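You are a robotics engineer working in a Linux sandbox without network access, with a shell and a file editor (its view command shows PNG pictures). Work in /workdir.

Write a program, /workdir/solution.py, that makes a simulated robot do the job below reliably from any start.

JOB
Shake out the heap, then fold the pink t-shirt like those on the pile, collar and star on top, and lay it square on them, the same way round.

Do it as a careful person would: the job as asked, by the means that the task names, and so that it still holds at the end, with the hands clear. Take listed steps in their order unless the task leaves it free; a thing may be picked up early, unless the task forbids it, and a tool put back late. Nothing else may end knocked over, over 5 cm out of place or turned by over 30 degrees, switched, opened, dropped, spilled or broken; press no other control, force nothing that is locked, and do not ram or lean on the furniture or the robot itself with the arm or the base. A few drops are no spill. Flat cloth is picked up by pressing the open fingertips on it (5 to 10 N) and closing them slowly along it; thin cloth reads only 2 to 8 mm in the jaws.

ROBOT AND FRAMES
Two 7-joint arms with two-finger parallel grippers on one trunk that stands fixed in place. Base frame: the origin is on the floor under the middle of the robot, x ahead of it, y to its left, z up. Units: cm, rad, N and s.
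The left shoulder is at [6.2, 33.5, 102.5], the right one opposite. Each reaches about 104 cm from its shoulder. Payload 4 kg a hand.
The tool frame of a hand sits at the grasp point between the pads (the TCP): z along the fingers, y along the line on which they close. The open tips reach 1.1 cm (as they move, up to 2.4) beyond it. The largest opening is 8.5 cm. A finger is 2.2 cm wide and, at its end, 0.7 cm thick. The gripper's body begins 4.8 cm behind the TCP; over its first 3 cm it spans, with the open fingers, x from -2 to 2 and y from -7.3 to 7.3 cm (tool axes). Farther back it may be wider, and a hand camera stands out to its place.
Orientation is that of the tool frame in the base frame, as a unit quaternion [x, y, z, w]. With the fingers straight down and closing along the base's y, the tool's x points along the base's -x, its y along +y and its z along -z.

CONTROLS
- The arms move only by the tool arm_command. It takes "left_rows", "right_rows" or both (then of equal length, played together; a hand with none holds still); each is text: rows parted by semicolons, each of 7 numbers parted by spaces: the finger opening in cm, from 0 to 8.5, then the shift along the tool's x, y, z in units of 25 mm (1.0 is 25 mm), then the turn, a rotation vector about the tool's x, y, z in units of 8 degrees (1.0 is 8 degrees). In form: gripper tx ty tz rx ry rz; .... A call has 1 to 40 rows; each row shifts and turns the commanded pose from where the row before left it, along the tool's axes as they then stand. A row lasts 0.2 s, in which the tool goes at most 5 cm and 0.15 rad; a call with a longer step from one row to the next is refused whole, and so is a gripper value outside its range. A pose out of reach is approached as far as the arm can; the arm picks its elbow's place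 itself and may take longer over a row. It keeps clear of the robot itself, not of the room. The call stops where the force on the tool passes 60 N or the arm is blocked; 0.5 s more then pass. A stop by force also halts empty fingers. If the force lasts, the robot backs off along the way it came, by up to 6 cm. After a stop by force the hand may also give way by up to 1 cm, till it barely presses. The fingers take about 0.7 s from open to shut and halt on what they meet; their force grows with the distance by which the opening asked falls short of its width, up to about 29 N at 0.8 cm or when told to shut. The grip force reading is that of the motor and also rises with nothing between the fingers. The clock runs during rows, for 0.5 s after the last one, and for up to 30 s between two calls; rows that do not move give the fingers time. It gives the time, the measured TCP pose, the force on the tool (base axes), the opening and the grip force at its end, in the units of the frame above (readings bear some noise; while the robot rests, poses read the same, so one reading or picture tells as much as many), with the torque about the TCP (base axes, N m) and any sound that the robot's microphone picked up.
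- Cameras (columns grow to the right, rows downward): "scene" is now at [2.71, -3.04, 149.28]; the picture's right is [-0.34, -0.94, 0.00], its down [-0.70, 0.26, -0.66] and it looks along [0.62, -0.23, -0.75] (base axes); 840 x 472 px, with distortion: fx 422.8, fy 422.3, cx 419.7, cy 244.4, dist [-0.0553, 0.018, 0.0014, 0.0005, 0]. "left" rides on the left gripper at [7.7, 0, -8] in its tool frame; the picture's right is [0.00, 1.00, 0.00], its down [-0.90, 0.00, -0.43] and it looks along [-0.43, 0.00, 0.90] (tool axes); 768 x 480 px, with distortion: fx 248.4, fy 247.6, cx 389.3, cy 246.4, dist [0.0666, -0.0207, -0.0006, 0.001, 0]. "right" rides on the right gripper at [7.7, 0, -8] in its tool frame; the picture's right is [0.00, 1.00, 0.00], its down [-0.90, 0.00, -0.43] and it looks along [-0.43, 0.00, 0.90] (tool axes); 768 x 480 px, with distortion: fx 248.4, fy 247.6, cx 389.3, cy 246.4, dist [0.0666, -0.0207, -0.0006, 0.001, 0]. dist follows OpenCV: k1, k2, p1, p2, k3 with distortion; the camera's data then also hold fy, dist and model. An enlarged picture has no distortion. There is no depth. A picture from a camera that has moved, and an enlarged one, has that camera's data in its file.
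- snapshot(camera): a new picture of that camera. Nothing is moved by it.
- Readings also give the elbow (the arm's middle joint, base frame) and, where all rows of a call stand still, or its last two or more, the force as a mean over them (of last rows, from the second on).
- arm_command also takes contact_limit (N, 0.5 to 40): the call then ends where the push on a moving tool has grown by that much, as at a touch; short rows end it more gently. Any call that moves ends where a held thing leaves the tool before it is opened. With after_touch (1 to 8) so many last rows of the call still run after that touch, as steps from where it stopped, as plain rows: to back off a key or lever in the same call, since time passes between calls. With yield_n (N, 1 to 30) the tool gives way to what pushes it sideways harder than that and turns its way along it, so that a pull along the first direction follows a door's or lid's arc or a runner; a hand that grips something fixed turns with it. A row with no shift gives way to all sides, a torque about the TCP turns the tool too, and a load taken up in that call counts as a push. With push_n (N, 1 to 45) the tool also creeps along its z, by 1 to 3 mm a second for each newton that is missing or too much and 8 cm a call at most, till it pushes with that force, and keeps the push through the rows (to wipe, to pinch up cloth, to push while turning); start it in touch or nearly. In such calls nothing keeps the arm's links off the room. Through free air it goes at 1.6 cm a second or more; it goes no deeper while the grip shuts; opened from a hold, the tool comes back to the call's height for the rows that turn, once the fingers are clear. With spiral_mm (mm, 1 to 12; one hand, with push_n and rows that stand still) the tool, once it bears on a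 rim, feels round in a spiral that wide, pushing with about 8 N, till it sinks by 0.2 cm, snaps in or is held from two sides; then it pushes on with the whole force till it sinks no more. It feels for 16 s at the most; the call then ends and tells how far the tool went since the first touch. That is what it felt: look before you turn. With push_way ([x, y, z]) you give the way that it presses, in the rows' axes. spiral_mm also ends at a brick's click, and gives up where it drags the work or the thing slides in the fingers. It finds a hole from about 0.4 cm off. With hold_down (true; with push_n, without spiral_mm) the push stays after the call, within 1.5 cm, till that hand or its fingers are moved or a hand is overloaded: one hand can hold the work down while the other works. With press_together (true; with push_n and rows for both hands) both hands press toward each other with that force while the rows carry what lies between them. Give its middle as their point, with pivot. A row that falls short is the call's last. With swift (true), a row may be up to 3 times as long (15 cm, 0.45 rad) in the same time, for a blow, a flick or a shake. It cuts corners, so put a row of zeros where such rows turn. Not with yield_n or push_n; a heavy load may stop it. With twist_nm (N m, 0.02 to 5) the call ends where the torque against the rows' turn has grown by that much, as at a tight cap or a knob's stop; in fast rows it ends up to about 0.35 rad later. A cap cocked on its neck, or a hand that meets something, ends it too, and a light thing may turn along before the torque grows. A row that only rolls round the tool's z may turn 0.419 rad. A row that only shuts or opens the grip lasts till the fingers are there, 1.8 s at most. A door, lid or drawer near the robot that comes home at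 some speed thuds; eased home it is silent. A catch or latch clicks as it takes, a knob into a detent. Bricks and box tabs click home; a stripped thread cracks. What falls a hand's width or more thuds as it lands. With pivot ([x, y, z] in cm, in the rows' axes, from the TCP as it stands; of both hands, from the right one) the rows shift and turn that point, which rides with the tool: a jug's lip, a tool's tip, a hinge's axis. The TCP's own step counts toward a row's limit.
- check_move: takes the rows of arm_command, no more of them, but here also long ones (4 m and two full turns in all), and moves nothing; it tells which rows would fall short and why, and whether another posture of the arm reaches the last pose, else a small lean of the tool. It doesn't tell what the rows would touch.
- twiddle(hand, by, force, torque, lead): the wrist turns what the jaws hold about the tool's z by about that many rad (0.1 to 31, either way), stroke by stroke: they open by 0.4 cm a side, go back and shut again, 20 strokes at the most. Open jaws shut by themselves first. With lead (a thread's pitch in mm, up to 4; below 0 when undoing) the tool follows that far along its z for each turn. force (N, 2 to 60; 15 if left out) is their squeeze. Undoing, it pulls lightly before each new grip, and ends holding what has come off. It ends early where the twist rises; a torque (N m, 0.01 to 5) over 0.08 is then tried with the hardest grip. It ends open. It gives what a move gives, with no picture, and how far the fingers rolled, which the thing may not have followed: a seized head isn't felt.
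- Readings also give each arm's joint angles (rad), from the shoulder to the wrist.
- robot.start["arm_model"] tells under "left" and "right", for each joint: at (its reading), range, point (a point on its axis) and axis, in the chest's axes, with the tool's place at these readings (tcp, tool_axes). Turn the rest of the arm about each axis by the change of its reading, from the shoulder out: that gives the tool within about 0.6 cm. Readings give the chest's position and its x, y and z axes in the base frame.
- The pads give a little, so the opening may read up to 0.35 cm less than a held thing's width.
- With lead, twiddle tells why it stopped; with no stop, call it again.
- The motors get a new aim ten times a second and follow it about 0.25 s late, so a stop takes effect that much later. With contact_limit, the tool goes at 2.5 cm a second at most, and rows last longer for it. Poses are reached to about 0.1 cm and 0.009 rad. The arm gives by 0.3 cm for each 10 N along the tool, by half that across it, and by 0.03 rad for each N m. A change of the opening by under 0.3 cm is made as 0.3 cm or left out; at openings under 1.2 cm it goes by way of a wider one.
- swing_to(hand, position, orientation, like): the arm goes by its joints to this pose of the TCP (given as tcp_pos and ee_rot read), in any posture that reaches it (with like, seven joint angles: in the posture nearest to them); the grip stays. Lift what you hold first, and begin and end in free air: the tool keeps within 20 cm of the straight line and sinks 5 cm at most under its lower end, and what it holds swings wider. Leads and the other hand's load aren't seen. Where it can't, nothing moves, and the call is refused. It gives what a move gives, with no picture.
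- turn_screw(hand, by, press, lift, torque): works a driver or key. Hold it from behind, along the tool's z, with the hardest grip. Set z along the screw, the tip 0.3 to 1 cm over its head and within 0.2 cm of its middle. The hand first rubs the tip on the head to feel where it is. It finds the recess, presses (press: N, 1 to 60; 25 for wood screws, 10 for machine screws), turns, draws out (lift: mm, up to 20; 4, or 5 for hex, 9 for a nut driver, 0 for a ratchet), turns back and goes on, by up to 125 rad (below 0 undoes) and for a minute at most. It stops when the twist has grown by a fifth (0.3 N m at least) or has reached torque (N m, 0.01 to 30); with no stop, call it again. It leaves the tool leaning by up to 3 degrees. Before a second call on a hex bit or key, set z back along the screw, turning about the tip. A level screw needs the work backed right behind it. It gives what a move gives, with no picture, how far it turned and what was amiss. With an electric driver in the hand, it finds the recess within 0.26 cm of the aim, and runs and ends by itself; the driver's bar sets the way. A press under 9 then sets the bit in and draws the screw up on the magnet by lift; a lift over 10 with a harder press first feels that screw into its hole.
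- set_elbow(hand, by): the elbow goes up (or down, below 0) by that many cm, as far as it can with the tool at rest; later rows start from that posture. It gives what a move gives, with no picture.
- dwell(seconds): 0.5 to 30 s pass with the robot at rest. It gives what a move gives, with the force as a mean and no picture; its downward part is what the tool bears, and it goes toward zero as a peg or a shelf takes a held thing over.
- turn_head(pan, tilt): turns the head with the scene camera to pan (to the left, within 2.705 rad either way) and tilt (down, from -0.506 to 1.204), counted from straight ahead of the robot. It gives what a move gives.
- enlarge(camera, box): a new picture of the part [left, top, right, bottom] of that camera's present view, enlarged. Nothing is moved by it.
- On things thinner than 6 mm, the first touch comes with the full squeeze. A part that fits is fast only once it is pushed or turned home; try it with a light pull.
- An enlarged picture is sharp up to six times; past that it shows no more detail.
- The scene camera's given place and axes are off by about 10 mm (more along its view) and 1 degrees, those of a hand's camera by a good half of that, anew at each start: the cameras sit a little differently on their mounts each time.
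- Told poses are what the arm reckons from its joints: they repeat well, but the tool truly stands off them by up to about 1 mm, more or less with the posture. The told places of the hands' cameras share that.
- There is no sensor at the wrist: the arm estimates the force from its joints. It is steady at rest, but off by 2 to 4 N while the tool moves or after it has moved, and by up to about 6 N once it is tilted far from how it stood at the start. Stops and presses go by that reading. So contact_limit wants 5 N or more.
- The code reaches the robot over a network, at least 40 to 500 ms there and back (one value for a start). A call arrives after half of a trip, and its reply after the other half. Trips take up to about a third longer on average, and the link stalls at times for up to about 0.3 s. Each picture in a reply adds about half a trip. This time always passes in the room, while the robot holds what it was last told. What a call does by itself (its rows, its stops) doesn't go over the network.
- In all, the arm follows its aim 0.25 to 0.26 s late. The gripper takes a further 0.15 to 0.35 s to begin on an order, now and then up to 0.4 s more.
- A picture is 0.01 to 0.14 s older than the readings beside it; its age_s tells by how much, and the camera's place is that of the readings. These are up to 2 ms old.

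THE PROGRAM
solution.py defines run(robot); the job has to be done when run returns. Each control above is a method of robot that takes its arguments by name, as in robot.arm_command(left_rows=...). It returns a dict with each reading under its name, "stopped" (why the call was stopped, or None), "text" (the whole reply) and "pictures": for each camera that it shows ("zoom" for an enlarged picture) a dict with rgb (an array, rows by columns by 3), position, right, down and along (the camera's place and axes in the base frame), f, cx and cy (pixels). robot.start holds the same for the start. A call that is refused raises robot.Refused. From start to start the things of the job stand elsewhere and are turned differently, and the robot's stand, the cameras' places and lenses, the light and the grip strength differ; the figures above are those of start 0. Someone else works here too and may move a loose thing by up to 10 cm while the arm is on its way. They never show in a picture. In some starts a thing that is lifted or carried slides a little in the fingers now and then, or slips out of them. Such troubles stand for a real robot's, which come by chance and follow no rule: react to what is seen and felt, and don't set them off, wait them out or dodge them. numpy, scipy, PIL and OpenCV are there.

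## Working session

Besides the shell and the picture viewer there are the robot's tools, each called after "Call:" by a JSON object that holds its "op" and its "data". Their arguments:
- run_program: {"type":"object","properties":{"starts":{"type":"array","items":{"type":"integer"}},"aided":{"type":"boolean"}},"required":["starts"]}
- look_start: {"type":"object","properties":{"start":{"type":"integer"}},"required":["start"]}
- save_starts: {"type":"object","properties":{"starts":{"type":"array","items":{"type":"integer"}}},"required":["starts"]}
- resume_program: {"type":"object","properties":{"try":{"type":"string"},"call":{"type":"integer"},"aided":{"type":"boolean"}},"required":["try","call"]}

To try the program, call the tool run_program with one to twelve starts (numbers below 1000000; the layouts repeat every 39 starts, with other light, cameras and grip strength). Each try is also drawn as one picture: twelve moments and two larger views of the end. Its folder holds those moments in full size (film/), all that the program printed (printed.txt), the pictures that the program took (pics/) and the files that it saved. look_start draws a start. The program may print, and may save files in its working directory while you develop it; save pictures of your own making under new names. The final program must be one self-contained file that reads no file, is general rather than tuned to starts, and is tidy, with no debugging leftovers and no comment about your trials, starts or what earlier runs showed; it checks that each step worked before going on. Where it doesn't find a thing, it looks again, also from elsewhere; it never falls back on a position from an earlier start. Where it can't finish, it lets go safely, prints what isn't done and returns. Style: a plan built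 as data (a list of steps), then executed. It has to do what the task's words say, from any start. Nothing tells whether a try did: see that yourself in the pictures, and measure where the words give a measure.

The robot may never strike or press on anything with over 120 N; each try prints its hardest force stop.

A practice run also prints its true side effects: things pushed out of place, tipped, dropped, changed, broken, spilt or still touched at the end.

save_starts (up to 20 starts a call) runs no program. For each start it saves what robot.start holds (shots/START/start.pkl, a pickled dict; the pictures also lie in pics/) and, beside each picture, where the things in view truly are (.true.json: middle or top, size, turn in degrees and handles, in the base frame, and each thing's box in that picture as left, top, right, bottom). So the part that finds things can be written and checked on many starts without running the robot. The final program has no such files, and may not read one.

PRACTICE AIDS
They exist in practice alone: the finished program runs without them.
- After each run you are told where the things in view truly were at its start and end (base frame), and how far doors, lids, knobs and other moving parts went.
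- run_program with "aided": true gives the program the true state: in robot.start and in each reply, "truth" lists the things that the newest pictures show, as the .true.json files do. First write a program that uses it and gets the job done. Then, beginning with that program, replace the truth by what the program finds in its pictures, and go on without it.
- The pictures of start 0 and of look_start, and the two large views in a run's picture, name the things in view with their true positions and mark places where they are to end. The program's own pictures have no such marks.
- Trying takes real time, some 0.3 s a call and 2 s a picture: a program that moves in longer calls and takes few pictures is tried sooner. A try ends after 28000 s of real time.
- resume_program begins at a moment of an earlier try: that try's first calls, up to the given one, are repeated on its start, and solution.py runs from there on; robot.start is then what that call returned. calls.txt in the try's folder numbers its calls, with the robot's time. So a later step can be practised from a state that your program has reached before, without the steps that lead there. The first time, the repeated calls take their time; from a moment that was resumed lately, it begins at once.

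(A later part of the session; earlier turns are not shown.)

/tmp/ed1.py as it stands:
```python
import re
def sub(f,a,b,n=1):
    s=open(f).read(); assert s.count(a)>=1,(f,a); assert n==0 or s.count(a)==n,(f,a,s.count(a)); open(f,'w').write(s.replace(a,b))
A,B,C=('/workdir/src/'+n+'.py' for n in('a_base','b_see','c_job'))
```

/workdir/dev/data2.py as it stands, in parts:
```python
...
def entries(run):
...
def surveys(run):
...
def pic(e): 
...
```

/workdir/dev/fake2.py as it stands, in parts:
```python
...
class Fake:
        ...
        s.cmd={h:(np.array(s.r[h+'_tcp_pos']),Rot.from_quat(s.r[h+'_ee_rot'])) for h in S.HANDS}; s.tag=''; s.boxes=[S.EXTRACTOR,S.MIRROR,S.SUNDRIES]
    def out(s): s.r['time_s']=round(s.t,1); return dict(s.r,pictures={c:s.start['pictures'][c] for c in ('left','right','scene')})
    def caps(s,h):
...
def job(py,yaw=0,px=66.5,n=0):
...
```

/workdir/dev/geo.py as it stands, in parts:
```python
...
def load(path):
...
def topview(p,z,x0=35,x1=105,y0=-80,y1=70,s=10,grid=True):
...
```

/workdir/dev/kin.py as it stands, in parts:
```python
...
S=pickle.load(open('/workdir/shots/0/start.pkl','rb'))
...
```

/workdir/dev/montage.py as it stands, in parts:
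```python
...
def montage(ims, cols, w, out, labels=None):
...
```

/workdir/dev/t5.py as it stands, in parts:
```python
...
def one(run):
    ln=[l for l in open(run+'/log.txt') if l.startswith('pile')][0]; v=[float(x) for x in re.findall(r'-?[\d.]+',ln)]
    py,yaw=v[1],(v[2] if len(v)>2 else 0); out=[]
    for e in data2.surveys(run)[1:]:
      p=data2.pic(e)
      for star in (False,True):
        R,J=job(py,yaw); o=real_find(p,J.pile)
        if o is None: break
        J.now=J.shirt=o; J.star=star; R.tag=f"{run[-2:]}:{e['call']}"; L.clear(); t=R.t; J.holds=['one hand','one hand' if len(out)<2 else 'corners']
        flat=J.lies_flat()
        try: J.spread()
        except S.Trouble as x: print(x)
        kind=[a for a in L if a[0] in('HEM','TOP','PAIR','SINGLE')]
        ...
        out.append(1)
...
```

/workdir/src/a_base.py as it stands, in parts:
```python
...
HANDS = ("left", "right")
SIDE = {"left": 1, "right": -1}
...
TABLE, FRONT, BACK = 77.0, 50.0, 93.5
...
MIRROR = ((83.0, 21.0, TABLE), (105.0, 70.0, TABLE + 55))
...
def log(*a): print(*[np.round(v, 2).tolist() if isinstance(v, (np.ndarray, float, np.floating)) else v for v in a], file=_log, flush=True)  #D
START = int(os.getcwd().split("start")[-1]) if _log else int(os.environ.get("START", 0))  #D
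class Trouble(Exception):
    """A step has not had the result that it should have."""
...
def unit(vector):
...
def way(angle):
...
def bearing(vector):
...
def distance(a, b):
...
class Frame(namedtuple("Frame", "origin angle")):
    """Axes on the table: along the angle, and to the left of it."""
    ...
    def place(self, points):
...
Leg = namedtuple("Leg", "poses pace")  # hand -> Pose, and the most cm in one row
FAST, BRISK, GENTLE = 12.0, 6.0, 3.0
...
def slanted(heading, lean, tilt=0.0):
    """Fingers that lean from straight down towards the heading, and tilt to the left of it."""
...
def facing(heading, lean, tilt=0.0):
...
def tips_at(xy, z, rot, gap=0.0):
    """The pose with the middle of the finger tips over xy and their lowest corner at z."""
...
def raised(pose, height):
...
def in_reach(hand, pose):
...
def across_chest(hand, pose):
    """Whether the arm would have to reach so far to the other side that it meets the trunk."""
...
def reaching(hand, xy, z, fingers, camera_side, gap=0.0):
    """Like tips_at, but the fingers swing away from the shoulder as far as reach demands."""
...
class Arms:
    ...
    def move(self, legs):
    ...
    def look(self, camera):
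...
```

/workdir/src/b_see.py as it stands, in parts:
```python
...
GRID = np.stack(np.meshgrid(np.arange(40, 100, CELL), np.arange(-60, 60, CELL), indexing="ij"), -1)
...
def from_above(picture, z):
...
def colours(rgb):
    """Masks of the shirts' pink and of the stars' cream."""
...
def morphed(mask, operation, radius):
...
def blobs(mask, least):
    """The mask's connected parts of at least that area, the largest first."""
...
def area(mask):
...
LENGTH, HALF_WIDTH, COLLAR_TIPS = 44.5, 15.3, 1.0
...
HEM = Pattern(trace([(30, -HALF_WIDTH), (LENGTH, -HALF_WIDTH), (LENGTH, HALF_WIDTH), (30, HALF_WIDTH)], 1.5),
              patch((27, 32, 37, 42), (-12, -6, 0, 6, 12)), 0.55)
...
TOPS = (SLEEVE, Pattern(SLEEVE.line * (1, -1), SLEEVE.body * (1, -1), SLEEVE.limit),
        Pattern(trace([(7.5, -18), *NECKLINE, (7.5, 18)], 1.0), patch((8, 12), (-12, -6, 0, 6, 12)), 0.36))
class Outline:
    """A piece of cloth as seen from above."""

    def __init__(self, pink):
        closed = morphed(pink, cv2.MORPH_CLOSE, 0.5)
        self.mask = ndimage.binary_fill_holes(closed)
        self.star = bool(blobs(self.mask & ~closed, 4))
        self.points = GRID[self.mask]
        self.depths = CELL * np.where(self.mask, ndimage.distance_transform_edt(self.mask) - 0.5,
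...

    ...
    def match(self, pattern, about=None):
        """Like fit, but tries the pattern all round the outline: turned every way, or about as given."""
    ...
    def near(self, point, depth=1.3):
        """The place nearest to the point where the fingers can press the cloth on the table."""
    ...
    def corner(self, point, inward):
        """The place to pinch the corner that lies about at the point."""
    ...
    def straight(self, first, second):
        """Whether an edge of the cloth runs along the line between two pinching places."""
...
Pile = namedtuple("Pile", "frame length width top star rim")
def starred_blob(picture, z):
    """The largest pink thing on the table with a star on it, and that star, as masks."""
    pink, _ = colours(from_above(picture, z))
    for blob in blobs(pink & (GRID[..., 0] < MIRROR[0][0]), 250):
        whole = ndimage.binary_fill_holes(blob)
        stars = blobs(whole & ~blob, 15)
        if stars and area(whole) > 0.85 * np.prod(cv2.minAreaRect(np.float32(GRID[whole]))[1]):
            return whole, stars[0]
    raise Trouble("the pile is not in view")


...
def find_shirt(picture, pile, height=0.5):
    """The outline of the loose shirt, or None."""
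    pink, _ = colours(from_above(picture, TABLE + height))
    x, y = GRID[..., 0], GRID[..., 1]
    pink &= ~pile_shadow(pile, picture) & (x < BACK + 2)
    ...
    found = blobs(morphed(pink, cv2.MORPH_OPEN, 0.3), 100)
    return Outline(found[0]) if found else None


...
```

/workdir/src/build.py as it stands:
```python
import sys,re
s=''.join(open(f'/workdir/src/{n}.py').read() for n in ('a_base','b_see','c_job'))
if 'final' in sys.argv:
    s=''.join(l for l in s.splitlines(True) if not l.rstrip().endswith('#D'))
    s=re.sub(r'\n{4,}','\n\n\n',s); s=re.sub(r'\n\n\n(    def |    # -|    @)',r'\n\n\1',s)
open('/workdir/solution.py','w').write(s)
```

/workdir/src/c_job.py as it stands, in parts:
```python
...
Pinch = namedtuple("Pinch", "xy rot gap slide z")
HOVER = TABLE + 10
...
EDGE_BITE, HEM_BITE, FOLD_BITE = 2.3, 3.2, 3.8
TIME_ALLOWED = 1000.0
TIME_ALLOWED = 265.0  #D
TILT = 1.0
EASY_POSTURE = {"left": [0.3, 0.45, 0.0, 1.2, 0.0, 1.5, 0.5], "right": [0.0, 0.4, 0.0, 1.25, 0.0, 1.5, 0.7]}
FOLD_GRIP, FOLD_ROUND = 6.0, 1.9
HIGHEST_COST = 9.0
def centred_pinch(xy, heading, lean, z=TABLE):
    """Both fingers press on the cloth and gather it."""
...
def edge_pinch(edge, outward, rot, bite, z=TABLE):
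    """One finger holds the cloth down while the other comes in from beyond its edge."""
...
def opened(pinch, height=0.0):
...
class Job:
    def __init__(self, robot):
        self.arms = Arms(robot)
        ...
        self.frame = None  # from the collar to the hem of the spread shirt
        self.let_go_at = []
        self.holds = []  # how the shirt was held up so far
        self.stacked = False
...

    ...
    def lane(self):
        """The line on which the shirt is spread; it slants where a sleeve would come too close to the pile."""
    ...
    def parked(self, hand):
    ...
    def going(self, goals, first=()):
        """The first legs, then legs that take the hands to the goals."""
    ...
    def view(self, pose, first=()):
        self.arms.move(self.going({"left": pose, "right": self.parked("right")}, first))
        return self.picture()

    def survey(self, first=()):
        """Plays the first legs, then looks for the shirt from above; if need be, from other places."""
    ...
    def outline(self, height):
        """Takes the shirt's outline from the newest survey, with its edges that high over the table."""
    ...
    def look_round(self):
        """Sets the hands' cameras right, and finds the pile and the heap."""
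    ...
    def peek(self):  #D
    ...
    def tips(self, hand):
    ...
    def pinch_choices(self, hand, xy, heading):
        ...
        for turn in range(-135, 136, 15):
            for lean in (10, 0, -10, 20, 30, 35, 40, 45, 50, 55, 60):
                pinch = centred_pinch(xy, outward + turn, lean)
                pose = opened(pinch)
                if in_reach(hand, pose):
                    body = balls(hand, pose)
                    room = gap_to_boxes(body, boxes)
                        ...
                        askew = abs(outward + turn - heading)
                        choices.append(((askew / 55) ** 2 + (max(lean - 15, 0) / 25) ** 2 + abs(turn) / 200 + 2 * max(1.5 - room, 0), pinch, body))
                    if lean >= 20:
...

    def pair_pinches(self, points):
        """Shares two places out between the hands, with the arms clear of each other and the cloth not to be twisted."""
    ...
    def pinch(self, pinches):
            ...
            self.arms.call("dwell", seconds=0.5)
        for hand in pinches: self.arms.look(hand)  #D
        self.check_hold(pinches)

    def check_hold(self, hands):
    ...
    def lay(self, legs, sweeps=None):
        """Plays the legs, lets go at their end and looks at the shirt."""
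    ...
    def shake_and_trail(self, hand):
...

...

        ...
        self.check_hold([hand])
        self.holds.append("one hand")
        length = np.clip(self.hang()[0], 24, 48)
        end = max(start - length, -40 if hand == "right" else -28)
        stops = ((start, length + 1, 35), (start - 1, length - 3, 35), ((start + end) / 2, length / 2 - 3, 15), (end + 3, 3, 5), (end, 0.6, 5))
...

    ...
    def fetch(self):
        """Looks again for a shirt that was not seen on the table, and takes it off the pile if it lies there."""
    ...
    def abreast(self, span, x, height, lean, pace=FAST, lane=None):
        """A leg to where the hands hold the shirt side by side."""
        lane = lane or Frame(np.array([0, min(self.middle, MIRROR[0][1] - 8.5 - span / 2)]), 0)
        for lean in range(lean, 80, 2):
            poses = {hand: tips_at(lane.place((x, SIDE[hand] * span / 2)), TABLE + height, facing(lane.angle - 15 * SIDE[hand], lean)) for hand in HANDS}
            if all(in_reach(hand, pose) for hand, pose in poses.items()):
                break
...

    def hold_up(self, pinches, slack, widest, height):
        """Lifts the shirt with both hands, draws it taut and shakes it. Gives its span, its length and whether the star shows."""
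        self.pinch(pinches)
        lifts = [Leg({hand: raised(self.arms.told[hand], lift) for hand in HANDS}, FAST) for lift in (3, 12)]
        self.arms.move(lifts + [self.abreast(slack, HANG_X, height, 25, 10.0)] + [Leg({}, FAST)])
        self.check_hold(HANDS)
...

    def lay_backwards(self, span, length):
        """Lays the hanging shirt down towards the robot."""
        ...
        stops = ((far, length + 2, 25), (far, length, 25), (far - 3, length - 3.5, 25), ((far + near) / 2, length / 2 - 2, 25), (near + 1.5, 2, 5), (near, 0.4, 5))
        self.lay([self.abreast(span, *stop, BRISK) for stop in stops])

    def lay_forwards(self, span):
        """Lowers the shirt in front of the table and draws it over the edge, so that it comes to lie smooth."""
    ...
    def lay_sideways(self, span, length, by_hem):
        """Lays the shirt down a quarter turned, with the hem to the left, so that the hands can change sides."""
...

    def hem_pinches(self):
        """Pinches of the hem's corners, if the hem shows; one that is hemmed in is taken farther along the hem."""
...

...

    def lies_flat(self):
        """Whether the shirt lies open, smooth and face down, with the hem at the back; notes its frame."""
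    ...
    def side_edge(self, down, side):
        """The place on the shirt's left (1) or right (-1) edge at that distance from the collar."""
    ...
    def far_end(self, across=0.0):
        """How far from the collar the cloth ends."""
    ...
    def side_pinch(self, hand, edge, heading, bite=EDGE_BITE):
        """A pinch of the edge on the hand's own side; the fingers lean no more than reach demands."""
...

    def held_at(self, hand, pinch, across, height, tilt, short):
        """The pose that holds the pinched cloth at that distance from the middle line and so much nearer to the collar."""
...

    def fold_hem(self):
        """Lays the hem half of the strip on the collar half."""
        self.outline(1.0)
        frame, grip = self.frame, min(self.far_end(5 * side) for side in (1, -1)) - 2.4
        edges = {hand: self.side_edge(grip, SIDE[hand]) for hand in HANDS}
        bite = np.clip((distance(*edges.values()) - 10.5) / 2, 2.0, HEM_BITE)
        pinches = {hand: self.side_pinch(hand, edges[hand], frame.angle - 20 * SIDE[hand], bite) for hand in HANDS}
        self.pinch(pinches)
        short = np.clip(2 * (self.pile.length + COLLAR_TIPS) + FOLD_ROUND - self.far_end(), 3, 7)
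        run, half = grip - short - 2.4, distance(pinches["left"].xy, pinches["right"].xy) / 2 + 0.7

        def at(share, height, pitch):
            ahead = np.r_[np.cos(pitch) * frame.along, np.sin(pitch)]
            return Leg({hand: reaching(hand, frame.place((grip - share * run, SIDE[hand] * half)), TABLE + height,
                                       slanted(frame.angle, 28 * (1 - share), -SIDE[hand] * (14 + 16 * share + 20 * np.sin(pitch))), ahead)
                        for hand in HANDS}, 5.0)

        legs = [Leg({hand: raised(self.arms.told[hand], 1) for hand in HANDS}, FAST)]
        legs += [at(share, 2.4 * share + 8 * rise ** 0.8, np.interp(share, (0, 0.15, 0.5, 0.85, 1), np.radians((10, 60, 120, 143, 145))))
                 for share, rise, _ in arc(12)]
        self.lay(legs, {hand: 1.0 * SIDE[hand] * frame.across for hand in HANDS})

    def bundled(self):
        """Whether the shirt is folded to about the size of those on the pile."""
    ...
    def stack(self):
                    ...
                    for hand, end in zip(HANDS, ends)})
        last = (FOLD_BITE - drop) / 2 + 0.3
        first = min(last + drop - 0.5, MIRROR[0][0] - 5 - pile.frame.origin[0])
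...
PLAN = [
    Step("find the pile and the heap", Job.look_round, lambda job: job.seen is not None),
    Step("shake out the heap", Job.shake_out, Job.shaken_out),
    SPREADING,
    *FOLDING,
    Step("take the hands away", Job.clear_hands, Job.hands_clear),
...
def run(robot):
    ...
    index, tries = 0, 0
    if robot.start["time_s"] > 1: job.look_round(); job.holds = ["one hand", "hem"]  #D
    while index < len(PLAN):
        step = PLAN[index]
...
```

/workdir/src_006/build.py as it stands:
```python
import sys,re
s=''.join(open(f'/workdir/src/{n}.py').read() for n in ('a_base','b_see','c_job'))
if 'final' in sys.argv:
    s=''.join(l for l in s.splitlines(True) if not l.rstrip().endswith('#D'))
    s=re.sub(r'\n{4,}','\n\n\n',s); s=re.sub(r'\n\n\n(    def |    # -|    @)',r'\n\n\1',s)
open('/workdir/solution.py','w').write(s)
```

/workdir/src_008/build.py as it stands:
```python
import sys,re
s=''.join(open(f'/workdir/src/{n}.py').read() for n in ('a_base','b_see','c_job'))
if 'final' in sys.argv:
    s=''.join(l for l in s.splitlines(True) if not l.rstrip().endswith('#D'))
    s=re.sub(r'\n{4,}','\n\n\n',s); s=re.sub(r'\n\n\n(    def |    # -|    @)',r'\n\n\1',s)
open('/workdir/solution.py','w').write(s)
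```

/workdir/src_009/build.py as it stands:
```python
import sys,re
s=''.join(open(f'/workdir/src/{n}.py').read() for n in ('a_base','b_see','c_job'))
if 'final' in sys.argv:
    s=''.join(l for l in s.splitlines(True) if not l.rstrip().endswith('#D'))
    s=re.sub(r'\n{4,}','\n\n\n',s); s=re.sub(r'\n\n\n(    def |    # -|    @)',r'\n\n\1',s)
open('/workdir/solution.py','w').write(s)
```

View /workdir/view/a.png

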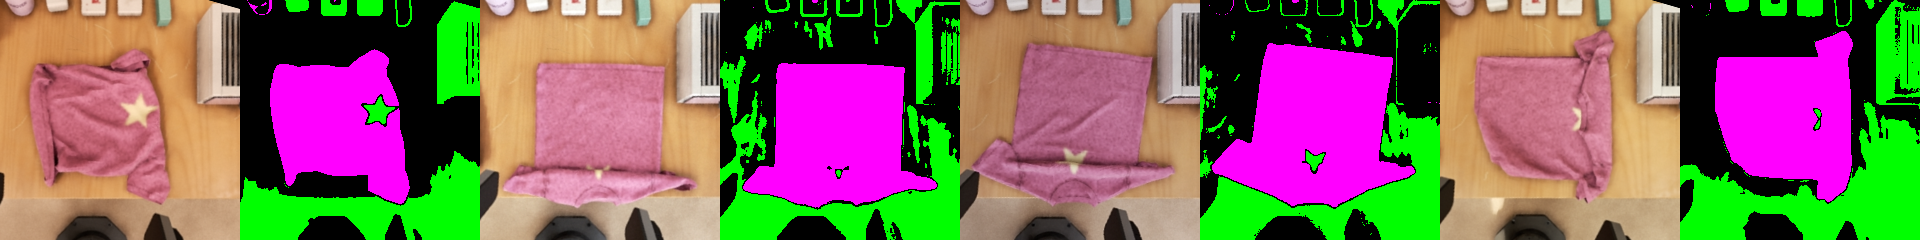

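```bash
cd /workdir; cat > /tmp/e2.py <<'E'
exec(open('/tmp/ed1.py').read())
sub(B,'''    def __init__(self, pink):
        closed = morphed(pink, cv2.MORPH_CLOSE, 0.5)
        self.mask = ndimage.binary_fill_holes(closed)
        self.star = bool(blobs(self.mask & ~closed, 4))
''','''    def __init__(self, pink, cream=False):
        self.mask = ndimage.binary_fill_holes(pink)
        self.star = area(self.mask & ~pink & cream) > 0.7
''')
sub(B,'''    pink, _ = colours(from_above(picture, TABLE + height))
    x, y''','''    pink, cream = colours(from_above(picture, TABLE + height))
    x, y''')
sub(B,'''return Outline(found[0]) if found else None''','''return Outline(found[0], cream) if found else None''')

sub(C,'''        self.let_go_at = []
''','''        self.laid = None  # the angle from collar to hem at which it was last laid down, if known
        self.let_go_at = []
        self.misses = 0  # pinches in a row that caught nothing
''')
sub(C,'''            for lean in (10, 0, -10, 20, 30, 35, 40, 45, 50, 55, 60):
                pinch = centred_pinch(xy, outward + turn, lean)
                pose = opened(pinch)
                if in_reach(hand, pose):
''','''            for lean in (10, 0, -10, -20, -30, 20, 30, 35, 40, 45, 50, 55, 60):
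                pinch = centred_pinch(xy, outward + turn, lean)
                pose = opened(pinch)
                if in_reach(hand, pose) and in_reach(hand, opened(pinch, HOVER - TABLE)) and not across_chest(hand, pose):
''')
sub(C,'''(max(lean - 15, 0) / 25) ** 2''','''(max(abs(lean) - 15, 0) / 25) ** 2''')
sub(C,'''        for hand in pinches: self.arms.look(hand)  #D
        self.check_hold(pinches)
''','''        if len(self.holds) > 2 and self.laid is None: [self.arms.look(hand) for hand in pinches]  #D
        self.misses += 1
        self.check_hold(pinches)
        self.misses = 0
''')
sub(C,'''        self.holds.append("one hand")
''','''        self.holds.append("one hand")
        self.laid = None
''')
sub(C,'''        self.pinch(pinches)
        lifts = ''','''        self.pinch(pinches)
        self.laid = None
        lifts = ''')
sub(C,'''    def lay_backwards(self, span, length):''','''    def lay_backwards(self, span, length, lane=None):''')
sub(C,'''[self.abreast(span, *stop, BRISK) for stop in stops]''','''[self.abreast(span, *stop, BRISK, lane) for stop in stops]''')
s=open(C).read()
a=s.index('    def hem_pinches(self):'); b=s.index('    def lies_flat(self):')
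s=s[:a]+'''    def shows(self, patterns):
        """The frame in which the outline shows one of the patterns, or None; most likely it lies the way it was laid."""
        weights = {None: 1.0} if self.laid is None else {None: 1.3, self.laid: 0.62}
        matches = [(weights[about], *self.shirt.match(pattern, about)) for about in weights for pattern in patterns]
        weight, misfit, frame = min(matches, key=lambda match: match[0] * match[1])
        log("SHOWS", len(patterns), weight, misfit, frame.angle)  #D
        return frame if weight * misfit < 1.1 else None

    def hem_pinches(self):
        """Pinches of the hem's corners, if the hem shows; one that is hard to get at is taken farther along the hem."""
        if frame := self.shows([HEM]):
            corners = [self.shirt.corner(frame.place((LENGTH, side * HALF_WIDTH)), unit(-1.2 * frame.along - side * frame.across)) for side in (1, -1)]
            corners.sort(key=lambda corner: corner[1])
            for inset in (0, 2.5, 5):
                cost, pinches = self.pair_pinches([corners[0] + inset * unit(corners[1] - corners[0]), corners[1]])
                log("hem", inset, cost)  #D
                if cost < HIGHEST_COST:
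                    return pinches

    def shoulder_pinches(self):
        """Pinches of the shoulders, if the top edge shows."""
        if frame := self.shows(TOPS):
            for down, across in ((6.9, 15.0), (6.2, 12.5)):
                cost, pinches = self.pair_pinches([self.shirt.near(frame.place((down, side * across))) for side in (1, -1)])
                log("top", across, cost)  #D
                if cost < HIGHEST_COST:
                    return pinches

    def corner_pinches(self):
        """Pinches of the two ends of a trailed shirt, or of two neighbouring corners of a half open one."""
        wanted = 60 if self.holds[-1] == "one hand" else 2 * HALF_WIDTH
        choices = []
        for points in itertools.combinations([xy for xy, _ in self.shirt.tips()], 2):
            apart = distance(*points)
            repeated = len(self.let_go_at) == 2 and all(distance(self.let_go_at, point).min() < 6 for point in points)
            if apart > 24 and not repeated:
                like_hem = wanted < 60 and apart < 31 and self.shirt.straight(*points)
                choices.append((abs(apart - wanted) - 4 * like_hem + self.chance.uniform(0, 2 + len(self.holds) / 2), points))
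        best = (np.inf, None)
        for misfit, points in sorted(choices, key=lambda choice: choice[0]):
            if misfit < best[0]:
                cost, pinches = self.pair_pinches(points)
                if cost < HIGHEST_COST and misfit + cost / 2 < best[0]:
                    best = (misfit + cost / 2, pinches)
        return best[1]

    def repeats(self, hold):
        return len(list(itertools.takewhile(hold.__eq__, reversed(self.holds))))

    def face_down(self):
        return not self.shirt.star and area(self.shirt.mask) > 1000

    def star_ahead(self, pinches):
        """Whether the star is to be expected on the robot's side when the shirt is lifted by these pinches."""
        left, right = (pinches[hand].xy for hand in HANDS)
        body_beyond = (self.shirt.points.mean(0) - left) @ way(bearing(left - right) - 90) > 0
        return body_beyond == self.face_down()

    def spread_by_hem(self, pinches):
        self.holds.append("hem")
        span, _, star = self.hold_up(pinches, 21, 30, 46)
        if star:
            self.lay_sideways(span, LENGTH - 2, True)
        else:
            self.lay_forwards(span)
        self.laid = 90 if star else 0

    def spread_by_shoulders(self, pinches):
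        self.holds.append("shoulders")
        under_collar = self.face_down() and self.star_ahead(pinches)
        span, _, star = self.hold_up(pinches, 23, 34, 43)
        if star or under_collar:
            self.lay_backwards(span, LENGTH - 6.5, self.lane)
        else:
            self.lay_sideways(span, LENGTH - 6.5, False)
        self.laid = 0 if star or under_collar else 90

    def spread_by_corners(self, pinches):
        self.holds.append("corners")
        apart = distance(pinches["left"].xy, pinches["right"].xy)
        span, length, _ = self.hold_up(pinches, apart - 4, min(apart + 12, 54), 38 if apart > 33 else 46)
        self.lay_backwards(span, np.clip(length, 18, 38))

    def spread(self):
        """Takes the shirt by the best two places that show, and lays it down more open than it was.

        Hem and shoulders take turns, as each hold smooths the other end. The shirt comes to lie face down
        with the hem at the back if it hangs by the hem with the star away, or by the shoulders with the star ahead.
        """
        if not self.shirt:
            return self.fetch()
        self.outline(0.5)
        choices = [(-2.9, self.shake_by_corner, ())]
        if "one hand" in self.holds[-10:]:
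            if pinches := self.hem_pinches():
                choices.append((2 * (not self.star_ahead(pinches)) - 1.5 * self.repeats("hem"), self.spread_by_hem, [pinches]))
            if pinches := self.shoulder_pinches():
                choices.append((2 * self.star_ahead(pinches) - 1.5 * self.repeats("shoulders") - 0.1, self.spread_by_shoulders, [pinches]))
            if max(choice[0] for choice in choices) < -1.2 and self.repeats("corners") < 4 and (pinches := self.corner_pinches()):
                choices.append((-1.2, self.spread_by_corners, [pinches]))
        _, action, arguments = max(choices, key=lambda choice: choice[0])
        log({"spread_by_hem": "HEM", "spread_by_shoulders": "TOP", "spread_by_corners": "PAIR"}.get(action.__name__, "SINGLE"), self.face_down(), [(c[0], c[1].__name__[10:]) for c in choices[1:]])  #D
        action(*arguments)

'''+s[b:]
open(C,'w').write(s)
E
python /tmp/e2.py; python src/build.py; grep -n "side_pinch\|TILT" src/c_job.py
```

```text
11:TILT = 1.0
518:    def side_pinch(self, hand, edge, heading, bite=EDGE_BITE):
521:            pinch = edge_pinch(edge, SIDE[hand] * way(heading + 90), facing(heading, lean, -SIDE[hand] * TILT), bite)
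541:        pinches = {hand: self.side_pinch(hand, self.side_edge(self.far_end(12 * SIDE[hand]) - 2.0, SIDE[hand]), heading)
567:        pinch = self.side_pinch(hand, edge, self.frame.angle)
587:        pinches = {hand: self.side_pinch(hand, edges[hand], frame.angle - 20 * SIDE[hand], bite) for hand in HANDS}
```

```bash
cd /workdir; cat > /tmp/e3.py <<'E'
exec(open('/tmp/ed1.py').read())
s=open(C).read()
a=s.index('    def side_pinch(self'); b=s.index('    def held_at(self')
s=s[:a]+'''    def side_pinch(self, hand, edge, heading, bite=EDGE_BITE, tilt=2.0, inset=2.2):
        """A pinch of the edge on the hand's own side, leaning no more than reach demands. After a miss, both fingers start on the cloth."""
        outward = SIDE[hand] * way(heading + 90)
        if self.misses:
            edge, tilt = edge - inset * outward, 0
        for lean in range(0, 65, 2):
            pinch = edge_pinch(edge, outward, facing(heading, lean, -SIDE[hand] * tilt), bite, TABLE - 0.15)
            if in_reach(hand, opened(pinch)):
                break
        return pinch

'''+s[b:]
a=s.index('    def fold_hem(self'); b=s.index('    def bundled(self')
s=s[:a]+'''    def fold_hem(self):
        """Lays the hem half of the strip on the collar half."""
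        self.outline(1.0)
        frame, grip = self.frame, min(self.far_end(5 * side) for side in (1, -1)) - 2.4
        edges = {hand: self.side_edge(grip, SIDE[hand]) for hand in HANDS}
        bite = np.clip((distance(*edges.values()) - 10.5) / 2, 2.0, HEM_BITE)
        pinches = {hand: self.side_pinch(hand, edges[hand], frame.angle - 20 * SIDE[hand], bite, 3.0, 0) for hand in HANDS}
        if self.misses or VAR["centred"]:
            pinches = {hand: Pinch(pinch.xy, pinch.rot, 2 * bite - 1.4, np.zeros(2), pinch.z) for hand, pinch in pinches.items()}
        self.pinch(pinches)
        short = np.clip(2 * self.pile.length + FOLD_ROUND - self.far_end(), 0.5, 5)
        run, half = grip - short - 2.4, distance(pinches["left"].xy, pinches["right"].xy) / 2 + 0.7

        def at(share, height, pitch, tilt, slack):
            ahead = np.r_[np.cos(np.radians(pitch)) * frame.along, np.sin(np.radians(pitch))]
            return Leg({hand: reaching(hand, frame.place((grip - share * run, SIDE[hand] * (half - slack))), TABLE + height,
                                       slanted(frame.angle, 28 * (1 - share), -SIDE[hand] * tilt), ahead) for hand in HANDS}, 4.5)

        legs = [Leg({hand: raised(self.arms.told[hand], 1) for hand in HANDS}, FAST)] + [at(*stop) for stop in VAR["path"]]
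        for part in (legs[:5], legs[5:7], legs[7:8], legs[8:]) if VAR["peek"] else (): self.arms.move(part); self.peek(); self.arms.look("right"); legs = legs[-1:]  #D
        self.lay(legs, {hand: 1.0 * SIDE[hand] * frame.across for hand in HANDS})

'''+s[b:]
open(C,'w').write(s)
sub(C,'''TILT = 1.0
''','''VAR = dict(centred=START % 2, peek=True, path=((0.02, 3, 15, 14, 0), (0.12, 7, 50, 25, 0), (0.3, 12.5, 80, 45, 0), (0.5, 15.5, 100, 55, 0), (0.7, 14, 125, 60, 0),
    (0.88, 10.5, 145, 60, 0.7 * (START % 4 // 2)), (0.98, 7, 155, 55, 1.8 * (START % 4 // 2)), (1, 4.5, 158, 52, 0.8 * (START % 4 // 2)), (1, 2.6, 158, 50, 0)))
''')
sub(C,'FOLD_GRIP, FOLD_ROUND = 6.0, 1.9','FOLD_GRIP, FOLD_ROUND = 6.0, 0.8')
sub(C,'''        self.outline(0.5)
        pinches = {hand: self.side_pinch(hand, self.side_edge(self.far_end''','''        self.outline(0.5)
        self.laid = None
        pinches = {hand: self.side_pinch(hand, self.side_edge(self.far_end''')
sub(C,'last = (FOLD_BITE - drop) / 2 + 0.3','last = (FOLD_BITE - drop) / 2')
sub(C,'''        if len(self.holds) > 2 and self.laid is None: [self.arms.look(hand) for hand in pinches]  #D
''','''        if any(p.z < TABLE for p in pinches.values()): [self.arms.look(hand) for hand in pinches]  #D
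''')
E
python /tmp/e3.py; python src/build.py; cd dev; sed -i "s/return dict(s.r,pictures/return dict(s.r,text='',stopped=None,pictures/" fake2.py; START=2 python t4.py
```

```text
== 22.5 0 full
   !!! hem wrist 0.1 left 6 [52.0, -2.0, 90.0] [-0.48, 1.18, -1.18, 1.91, 0.26, 0.1, 2.12]
   !!! hem wrist 0.01 left 1 [48.0, -4.0, 86.0] [-0.36, 1.12, -1.07, 1.98, 0.23, 0.01, 2.28]
   !!! hem wrist -0.01 left 0 [48.0, -3.0, 84.0] [-0.33, 1.11, -1.01, 2.0, 0.21, -0.01, 2.35]
   !!! hem q7 2.9 right 1 [50.0, -20.0, 82.0] [-0.82, 1.26, -1.1, 1.7, 0.24, 0.82, 2.9]
   !!! hem wrist -0.02 left 1 [47.0, -2.0, 82.0] [-0.32, 1.11, -0.97, 2.0, 0.11, -0.02, 2.46]
   !!! hem q7 3.02 right 6 [50.0, -21.0, 84.0] [-0.8, 1.17, -1.02, 1.69, 0.08, 0.85, 3.02]
   times [12. 12. 11. 16. 19.] [ 46.1 -11.7] 8.0
== 39 -8 full
   times [12. 12. 12. 16. 20.] [47.7 -3. ] 0.0
== 39 11 full
   times [12. 12. 12. 16. 20.] [47.7 -3. ] 0.0
== 25 -11 full
   !!! hem wrist 0.15 left 6 [53.0, -1.0, 90.0] [-0.5, 1.2, -1.2, 1.89, 0.26, 0.15, 2.15]
   !!! hem wrist 0.06 left 1 [49.0, -3.0, 86.0] [-0.39, 1.13, -1.09, 1.96, 0.23, 0.06, 2.31]
   !!! hem wrist 0.03 left 1 [48.0, -1.0, 82.0] [-0.34, 1.12, -0.98, 1.99, 0.18, 0.03, 2.43]
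   !!! hem q7 2.88 right 1 [50.0, -19.0, 82.0] [-0.81, 1.25, -1.1, 1.72, 0.23, 0.79, 2.88]
   !!! hem wrist 0.03 left 0 [48.0, -1.0, 82.0] [-0.34, 1.12, -0.98, 1.99, 0.14, 0.03, 2.47]
   !!! hem q7 3.02 right 6 [50.0, -20.0, 84.0] [-0.79, 1.16, -1.01, 1.71, 0.06, 0.82, 3.02]
   !!! stack room 0.1 left 15 [78.0, 31.0, 105.0] [-0.46, 1.02, -0.85, 0.64, 0.04, 1.35, -1.19]
   !!! stack room 0.2 left 0 [77.0, 31.0, 102.0] [-0.45, 1.04, -0.82, 0.65, 0.03, 1.35, -1.19]
   times [12. 12. 11. 16. 19.] [ 46.3 -11. ] 7.1
== 23.4 5 full
   !!! hem wrist 0.1 left 6 [52.0, -2.0, 90.0] [-0.48, 1.18, -1.18, 1.91, 0.26, 0.1, 2.12]
   !!! hem wrist 0.01 left 1 [48.0, -4.0, 86.0] [-0.36, 1.12, -1.07, 1.98, 0.23, 0.01, 2.28]
   !!! hem wrist -0.02 left 1 [47.0, -2.0, 82.0] [-0.32, 1.11, -0.97, 2.0, 0.18, -0.02, 2.4]
   !!! hem q7 2.9 right 1 [50.0, -20.0, 82.0] [-0.82, 1.26, -1.1, 1.7, 0.24, 0.82, 2.9]
   !!! hem wrist -0.02 left 0 [47.0, -2.0, 82.0] [-0.32, 1.11, -0.97, 2.0, 0.14, -0.02, 2.44]
   !!! hem q7 3.02 right 6 [50.0, -21.0, 84.0] [-0.8, 1.17, -1.02, 1.69, 0.08, 0.85, 3.02]
   times [12. 12. 11. 16. 19.] [ 46.1 -11.7] 8.0
== 26 7 full
   !!! hem wrist 0.17 left 1 [50.0, -2.0, 86.0] [-0.44, 1.17, -1.12, 1.92, 0.23, 0.17, 2.37]
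   !!! hem wrist 0.14 left 0 [49.0, -1.0, 84.0] [-0.41, 1.15, -1.06, 1.94, 0.22, 0.14, 2.45]
   !!! hem wrist 0.13 left 0 [49.0, 0.0, 82.0] [-0.39, 1.15, -1.0, 1.94, 0.15, 0.13, 2.53]
   !!! hem q7 2.97 right 6 [50.0, -19.0, 84.0] [-0.79, 1.15, -1.02, 1.76, 0.06, 0.73, 2.97]
   times [12. 12. 11. 16. 19.] [46.7 -9.1] 4.6
== 28 0 full
   !!! hem q7 2.88 right 6 [50.0, -15.0, 84.0] [-0.74, 1.14, -1.03, 1.84, 0.05, 0.56, 2.88]
   times [12. 12. 11. 16. 19.] [47.7 -5.5] 0.0
```

```bash
cd /workdir/dev; python -c "
import kin; print(kin.S['arm_model']['left']['range'],kin.S['arm_model']['right']['range'])"; cd ..; cat > /tmp/e4.py <<'E'
exec(open('/tmp/ed1.py').read())
sub(C,'28 * (1 - share), -SIDE','28 - (28 + 18 * (hand == "left")) * share, -SIDE')
sub(C,'(0.88, 10.5, 145, 60','(0.88, 10.5, 138, 58')
sub(C,'(0.98, 7, 155, 55','(0.98, 7, 145, 55')
sub(C,'(1, 4.5, 158, 52','(1, 4.5, 146, 52')
sub(C,'(1, 2.6, 158, 50','(1, 2.6, 146, 50')
E
python /tmp/e4.py; python src/build.py; cd dev; START=2 python t4.py
```

```text
[[-3.05433, 3.05433], [-2.19911, 2.19911], [-3.05433, 3.05433], [0.03491, 2.53073], [-3.05433, 3.05433], [-2.04204, 2.04204], [-3.05433, 3.05433]] [[-3.05433, 3.05433], [-2.19911, 2.19911], [-3.05433, 3.05433], [0.03491, 2.53073], [-3.05433, 3.05433], [-2.04204, 2.04204], [-3.05433, 3.05433]]
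== 22.5 0 full
   !!! hem q7 2.86 right 6 [50.0, -21.0, 84.0] [-0.8, 1.16, -1.0, 1.69, 0.06, 0.85, 2.86]
   times [12. 12. 11. 16. 19.] [ 46.1 -11.7] 8.0
== 39 -8 full
   times [12. 12. 12. 16. 20.] [47.7 -3. ] 0.0
== 39 11 full
   times [12. 12. 12. 16. 20.] [47.7 -3. ] 0.0
== 25 -11 full
   !!! stack room 0.1 left 15 [78.0, 31.0, 105.0] [-0.46, 1.02, -0.85, 0.64, 0.04, 1.35, -1.19]
   !!! stack room 0.2 left 0 [77.0, 31.0, 102.0] [-0.45, 1.04, -0.82, 0.65, 0.03, 1.35, -1.19]
   times [12. 12. 11. 16. 19.] [ 46.3 -11. ] 7.1
== 23.4 5 full
   !!! hem q7 2.86 right 6 [50.0, -21.0, 84.0] [-0.8, 1.16, -1.0, 1.69, 0.06, 0.85, 2.86]
   times [12. 12. 11. 16. 19.] [ 46.1 -11.7] 8.0
== 26 7 full
   times [12. 12. 11. 16. 19.] [46.7 -9.1] 4.6
== 28 0 full
   times [12. 12. 11. 16. 19.] [47.7 -5.5] 0.0
```

```bash
cd /workdir/dev; grep -h "^pile" ../runs/009_*/log.txt | awk '{print $4,$5,$6,$7}' | tr '\n' ';'; cat > t11.py <<'E'
import sys,numpy as np,cv2
sys.path.insert(0,'/workdir'); import solution as S, data2
from montage import montage
ims=[];lab=[]
for r in sys.argv[1:]:
    E=[e for e in data2.entries('/workdir/runs/'+r) if e['step'].startswith('lay it') and e['cam']=='left' and e['kind']=='snapshot']
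    P=[data2.pic(e) for e in E]; P=[(e,p) for e,p in zip(E,P) if p['position'][2]>112 and p['position'][1]>5]
    for e,p in P:
        s=f"{r[-2:]}:{e['call']} {np.round(p['position'],1)} age {p.get('age_s')}"
        for z in (79,83):
            pink,_=S.colours(S.from_above(p,z)); b=S.blobs(pink&(S.GRID[...,0]<83),250)
            for blob in b[:2]:
                w=S.ndimage.binary_fill_holes(blob); s+=f" | {S.area(w):.0f} {S.area(w)/np.prod(cv2.minAreaRect(np.float32(S.GRID[w]))[1]):.2f} {S.area(w&~blob):.0f}"
        print(s)
    for e,p in P[-2:]:
        ims.append(data2.topview(p,83,50,86,12,48,s=10,grid=False)); lab.append(r[-2:])
montage(ims,8,250,'/workdir/view/a.png',lab)
E
python t11.py 009_start22 009_start26 009_start29 009_start32
```

```text
7.84 21.8 18.5 80.64;8.55 21.3 18.2 81.13;7.77 23.6 19.7 84.31;-2.49 21.6 18.4 81.06;0.86 21.7 18.5 80.51;-1.0 21.9 18.6 80.9;-1.26 21.4 18.0 81.68;2.59 23.2 18.7 84.74;-1.79 22.0 18.4 80.31;10.45 21.8 18.4 80.56;-0.77 21.8 18.4 80.39;-0.44 21.6 18.3 80.35;0.33 22.1 18.6 80.28;-2.37 21.8 18.3 80.61;9.24 21.8 18.4 80.3;9.9 21.7 18.6 80.23;-3.14 22.1 18.6 80.58;8.39 22.0 18.5 80.55;22:106 [ 68.5  15.3 118.4] age 0.051 | 384 0.86 0 | 400 0.92 41 | 310 0.87 0 | 323 0.92 33
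22:108 [ 68.4  29.  118.6] age 0.032 | 426 0.91 0 | 397 0.94 41 | 344 0.92 0 | 322 0.94 33
22:116 [ 68.6  15.3 119.1] age 0.035 | 566 0.89 49 | 458 0.89 39
22:118 [ 68.6  29.1 119.1] age 0.029 | 558 0.91 49 | 452 0.91 40
26:136 [ 68.3  13.7 119.2] age 0.133 | 382 0.82 0 | 410 0.93 43 | 310 0.83 0 | 333 0.93 35
26:138 [ 68.3  27.4 119.3] age 0.107 | 430 0.86 0 | 405 0.95 42 | 350 0.85 0 | 328 0.96 34
26:146 [ 68.6  13.8 120. ] age 0.124 | 540 0.89 52 | 440 0.89 42
26:148 [ 68.5  27.8 120.1] age 0.121 | 527 0.91 50 | 430 0.92 41
29:124 [ 68.1  17.3 119.2] age 0.025 | 372 0.87 0 | 391 0.94 41 | 301 0.87 0 | 317 0.95 33
29:126 [ 68.2  31.4 119.2] age 0.031 | 401 0.89 0 | 388 0.94 40 | 325 0.89 0 | 314 0.96 33
29:134 [ 68.2  17.6 119.2] age 0.033 | 528 0.83 45 | 428 0.84 37
29:136 [ 68.2  31.8 119.3] age 0.027 | 529 0.85 45 | 428 0.85 37
32:123 [ 69.4  15.6 119.3] age 0.016 | 388 0.85 0 | 395 0.92 39 | 316 0.85 0 | 320 0.92 31
32:125 [ 69.3  29.5 119.5] age 0.027 | 423 0.91 0 | 393 0.94 39 | 343 0.93 0 | 319 0.94 31
32:133 [ 69.5  15.5 119.3] age 0.037 | 544 0.85 48 | 441 0.85 39
32:135 [ 69.5  29.3 119.4] age 0.04 | 535 0.87 43 | 434 0.87 35
```

View /workdir/view/a.png

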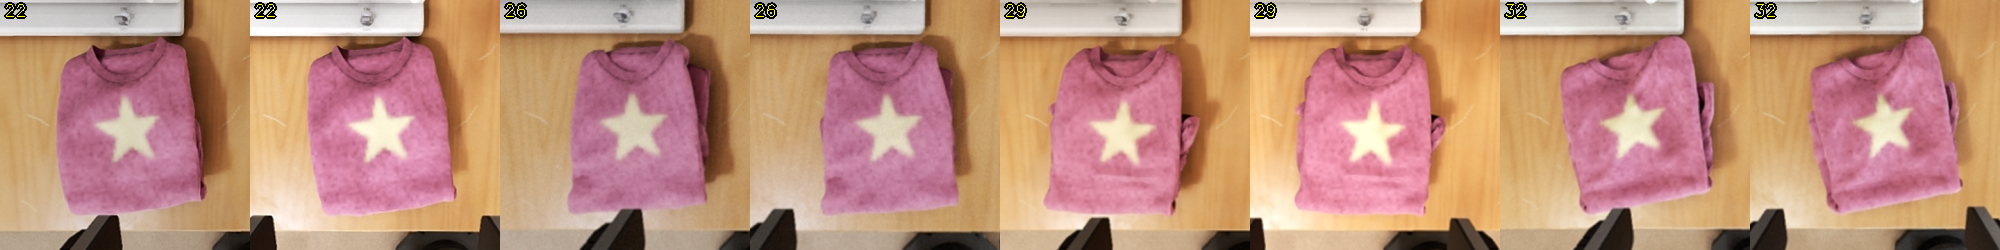

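```bash
cd /workdir; cat > /tmp/e5.py <<'E'
exec(open('/tmp/ed1.py').read())
sub(B,'''    """The largest pink thing on the table with a star on it, and that star, as masks."""
    pink, _ = colours(from_above(picture, z))
    for blob in blobs(pink & (GRID[..., 0] < MIRROR[0][0]), 250):
        whole = ndimage.binary_fill_holes(blob)
        stars = blobs(whole & ~blob, 15)
        if stars and area(whole) > 0.85 * np.prod(cv2.minAreaRect(np.float32(GRID[whole]))[1]):
            return whole, stars[0]
    raise Trouble("the pile is not in view")
''','''    """The squarest pink thing on the table with a star on it, and that star, as masks."""
    pink, _ = colours(from_above(picture, z))
    found = []
    for blob in blobs(pink & (GRID[..., 0] < MIRROR[0][0] + 2), 250):
        whole = ndimage.binary_fill_holes(blob)
        squareness = area(whole) / np.prod(cv2.minAreaRect(np.float32(GRID[whole]))[1])
        stars = blobs(whole & ~blob, 20)
        if stars and squareness > 0.76:
            found.append((squareness, whole, stars[0]))
    if not found:
        raise Trouble("the pile is not in view")
    return max(found, key=lambda thing: thing[0])[1:]
''')
sub(C,'''self.going({"left": pose, "right": self.parked("right")}, first))''','''self.going({"left": pose, "right": self.parked("right")}, first) + [Leg({}, FAST)])''')
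sub(C,'''    if robot.start["time_s"] > 1: job.look_round(); job.holds = ["one hand", "hem"]  #D
''','''    if robot.start["time_s"] > 1: scope = dict(globals(), job=job, G=globals()); exec(open("/workdir/dev/resume.py").read(), scope); index = scope["index"]  #D
''')
sub(C,'TIME_ALLOWED = 265.0','TIME_ALLOWED = 240.0')
E
python /tmp/e5.py; python src/build.py; cat > dev/resume.py <<'E'
import sys,re,json; sys.path.insert(0,'/workdir/dev'); import data2
cfg=json.load(open('/workdir/dev/resume.json'))[str(START)]
base='/workdir/runs/'+cfg['run']; L=open(base+'/log.txt').read().splitlines()
job.errors=dict(zip(HANDS,[np.array(json.loads(l[6:l.index(']')+1])) for l in L if l.startswith('mount')]))
v=[float(x) for x in re.findall(r'-?[\d.]+',[l for l in L if l.startswith('pile')][0])]
f=Frame(np.array(v[:2]),v[2]); job.pile=Pile(f,v[3],v[4],v[5],f.place(v[6:8]),None)
job.holds=['one hand','one hand','hem']
for l in L:
    if l.startswith(('mount','pile')): log(l)
    if l.startswith('pile'): break
if 'flat' in cfg:
    job.seen=data2.pic([e for e in data2.surveys(base) if e['call']==cfg['flat']][0]); log('flat',job.lies_flat())
VAR.update(cfg.get('var',{})); index=cfg['index']; G['TIME_ALLOWED']=0 if index>2 else 1000
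if 'stop' in cfg: del PLAN[cfg['stop']:]
job.survey()
E
cat > dev/resume.json <<'E'
{"22":{"run":"009_start22","flat":72,"index":6,"stop":7,"var":{"centred":0}}}
E
sed -n 94,98p runs/009_start22/calls.txt; cd dev; python t7.py 0 2 2>&1 | tail -30 | cut -c1-150; START=22 python - <<'E'
from fake2 import *
R=Fake(22); R.start=dict(R.start,time_s=100); S.Job.survey=lambda s,first=():None; S.Job.attempt=lambda s,a:sys.exit(print('would do',a))
S.run(R)
E
```

```text
94 175.3 s snapshot
95 178.5 s arm_command
96 178.6 s snapshot
97 178.7 s snapshot
98 183.0 s arm_command
STEP spread it face down 283.9
Setback: an arm stopped on its way, or the cloth slipped
TROUBLE an arm stopped on its way, or the cloth slipped
STEP spread it face down 295.3
   !!!  room 0.5 left 4 [89.0, 13.0, 119.0] [0.24, 0.77, 0.04, 0.63, -0.08, 0.82, 0.06]
STEP spread it face down 314.0
   !!!  room 0.5 left 4 [89.0, 13.0, 119.0] [0.23, 0.77, 0.02, 0.63, -0.06, 0.82, 0.06]
STEP spread it face down 332.3
STEP spread it face down 345.0
STEP spread it face down 361.3
   !!!  room 0.5 left 4 [89.0, 13.0, 119.0] [0.23, 0.77, 0.03, 0.63, -0.07, 0.82, 0.06]
STEP spread it face down 376.8
STEP turn the hem's corners in 389.5
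TROUBLE back to spreading from turn the hem's corners in
STEP spread it face down 401.9
   !!!  room 0.5 left 4 [89.0, 13.0, 119.0] [0.23, 0.77, 0.03, 0.63, -0.07, 0.82, 0.06]
STEP spread it face down 419.0
   !!!  room 0.5 left 4 [89.0, 13.0, 119.0] [0.23, 0.77, 0.01, 0.63, -0.05, 0.82, 0.05]
STEP spread it face down 437.3
STEP spread it face down 450.0
Setback: an arm stopped on its way, or the cloth slipped
TROUBLE an arm stopped on its way, or the cloth slipped
STEP spread it face down 458.3
   !!!  room 0.5 left 4 [89.0, 13.0, 119.0] [0.23, 0.77, 0.03, 0.63, -0.07, 0.82, 0.06]
STEP spread it face down 473.8
   !!!  room 0.5 left 4 [89.0, 13.0, 119.0] [0.24, 0.77, 0.04, 0.63, -0.09, 0.82, 0.07]
STEP turn the hem's corners in 489.7
TROUBLE back to spreading from turn the hem's corners in
Not done: spread it face down; turn the hem's corners in; fold the right side in; fold the left side in; fold the hem to the collar; lay it on the pil
end 503.5999999999999
mount [0.23, 0.39, 0.27, -0.98, 1.4, 0.76] 671 558
mount [0.76, 0.11, -1.23, -0.66, -0.13, -0.33] 530 422
pile [66.84, 29.23] 7.84 21.8 18.5 80.64 star [-2.42, 0.01] 39.69
FLAT? 0.5 neck 0.61 off [-1.76, -0.79] -0.71 long 43.05 top 0.78 sleeves -23.1 18.1 narrowest 30.6
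flat True
BUNDLE [21.97, 0.24] -0.8 17.9 11.9 1.03 42.0
STEP fold the hem to the collar 100
would do <function Job.fold_hem at 0x7f10c3234540>
```

```bash
cd /workdir; cat > /tmp/e6.py <<'E'
exec(open('/tmp/ed1.py').read())
sub(C,'''        lane = lane or Frame(np.array([0, min(self.middle, MIRROR[0][1] - 8.5 - span / 2)]), 0)
        for lean in range(lean, 80, 2):
            poses = {hand: tips_at(lane.place((x, SIDE[hand] * span / 2)), TABLE + height, facing(lane.angle - 15 * SIDE[hand], lean)) for hand in HANDS}
''','''        lane = lane or Frame(np.array([0, self.middle]), 0)
        aside = max(lane.place((x, span / 2))[1] + 8.5 - MIRROR[0][1], 0)
        for lean in range(lean, 80, 2):
            poses = {hand: tips_at(lane.place((x, SIDE[hand] * span / 2 - aside)), TABLE + height, facing(lane.angle - 15 * SIDE[hand], lean))
                     for hand in HANDS}
''')
E
python /tmp/e6.py; python src/build.py; cd dev; sed -i 's/J.star=star; R.tag/J.star=star; J.laid=None; R.tag/' t5.py; (python t5.py 009_start25 009_start28 009_start27 > /tmp/o1 2>&1 &  python t5.py 009_start33 009_start31 009_start30 > /tmp/o2 2>&1; wait); sed -i 's/x/x/' /tmp/o1; cat /tmp/o1 /tmp/o2 | cut -c1-150 | head -70
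```

```text
Traceback (most recent call last):
  File "/workdir/dev/t5.py", line 21, in <module>
    for a in sys.argv[1:]: one('/workdir/runs/'+a)
                           ~~~^^^^^^^^^^^^^^^^^^^^
  File "/workdir/dev/t5.py", line 18, in one
    print(R.tag,star,flat,[(a[0],*np.round(a[1:],1).tolist()) for a in kind],round(R.t-t),'| was',old,e.get('open'),[np.round(np.hstack([x for x in a 
                                  ~~~~~~~~^^^^^^^^^
ValueError: setting an array element with a sequence. The requested array has an inhomogeneous shape after 1 dimensions. The detected shape was (2,) +
   !!! 33:25 room 0.5 left 4 [89.0, 13.0, 119.0] [0.23, 0.77, 0.02, 0.63, -0.06, 0.82, 0.06]
Traceback (most recent call last):
  File "/workdir/dev/t5.py", line 21, in <module>
    for a in sys.argv[1:]: one('/workdir/runs/'+a)
                           ~~~^^^^^^^^^^^^^^^^^^^^
  File "/workdir/dev/t5.py", line 18, in one
    print(R.tag,star,flat,[(a[0],*np.round(a[1:],1).tolist()) for a in kind],round(R.t-t),'| was',old,e.get('open'),[np.round(np.hstack([x for x in a 
                                  ~~~~~~~~^^^^^^^^^
ValueError: setting an array element with a sequence. The requested array has an inhomogeneous shape after 1 dimensions. The detected shape was (2,) +
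```

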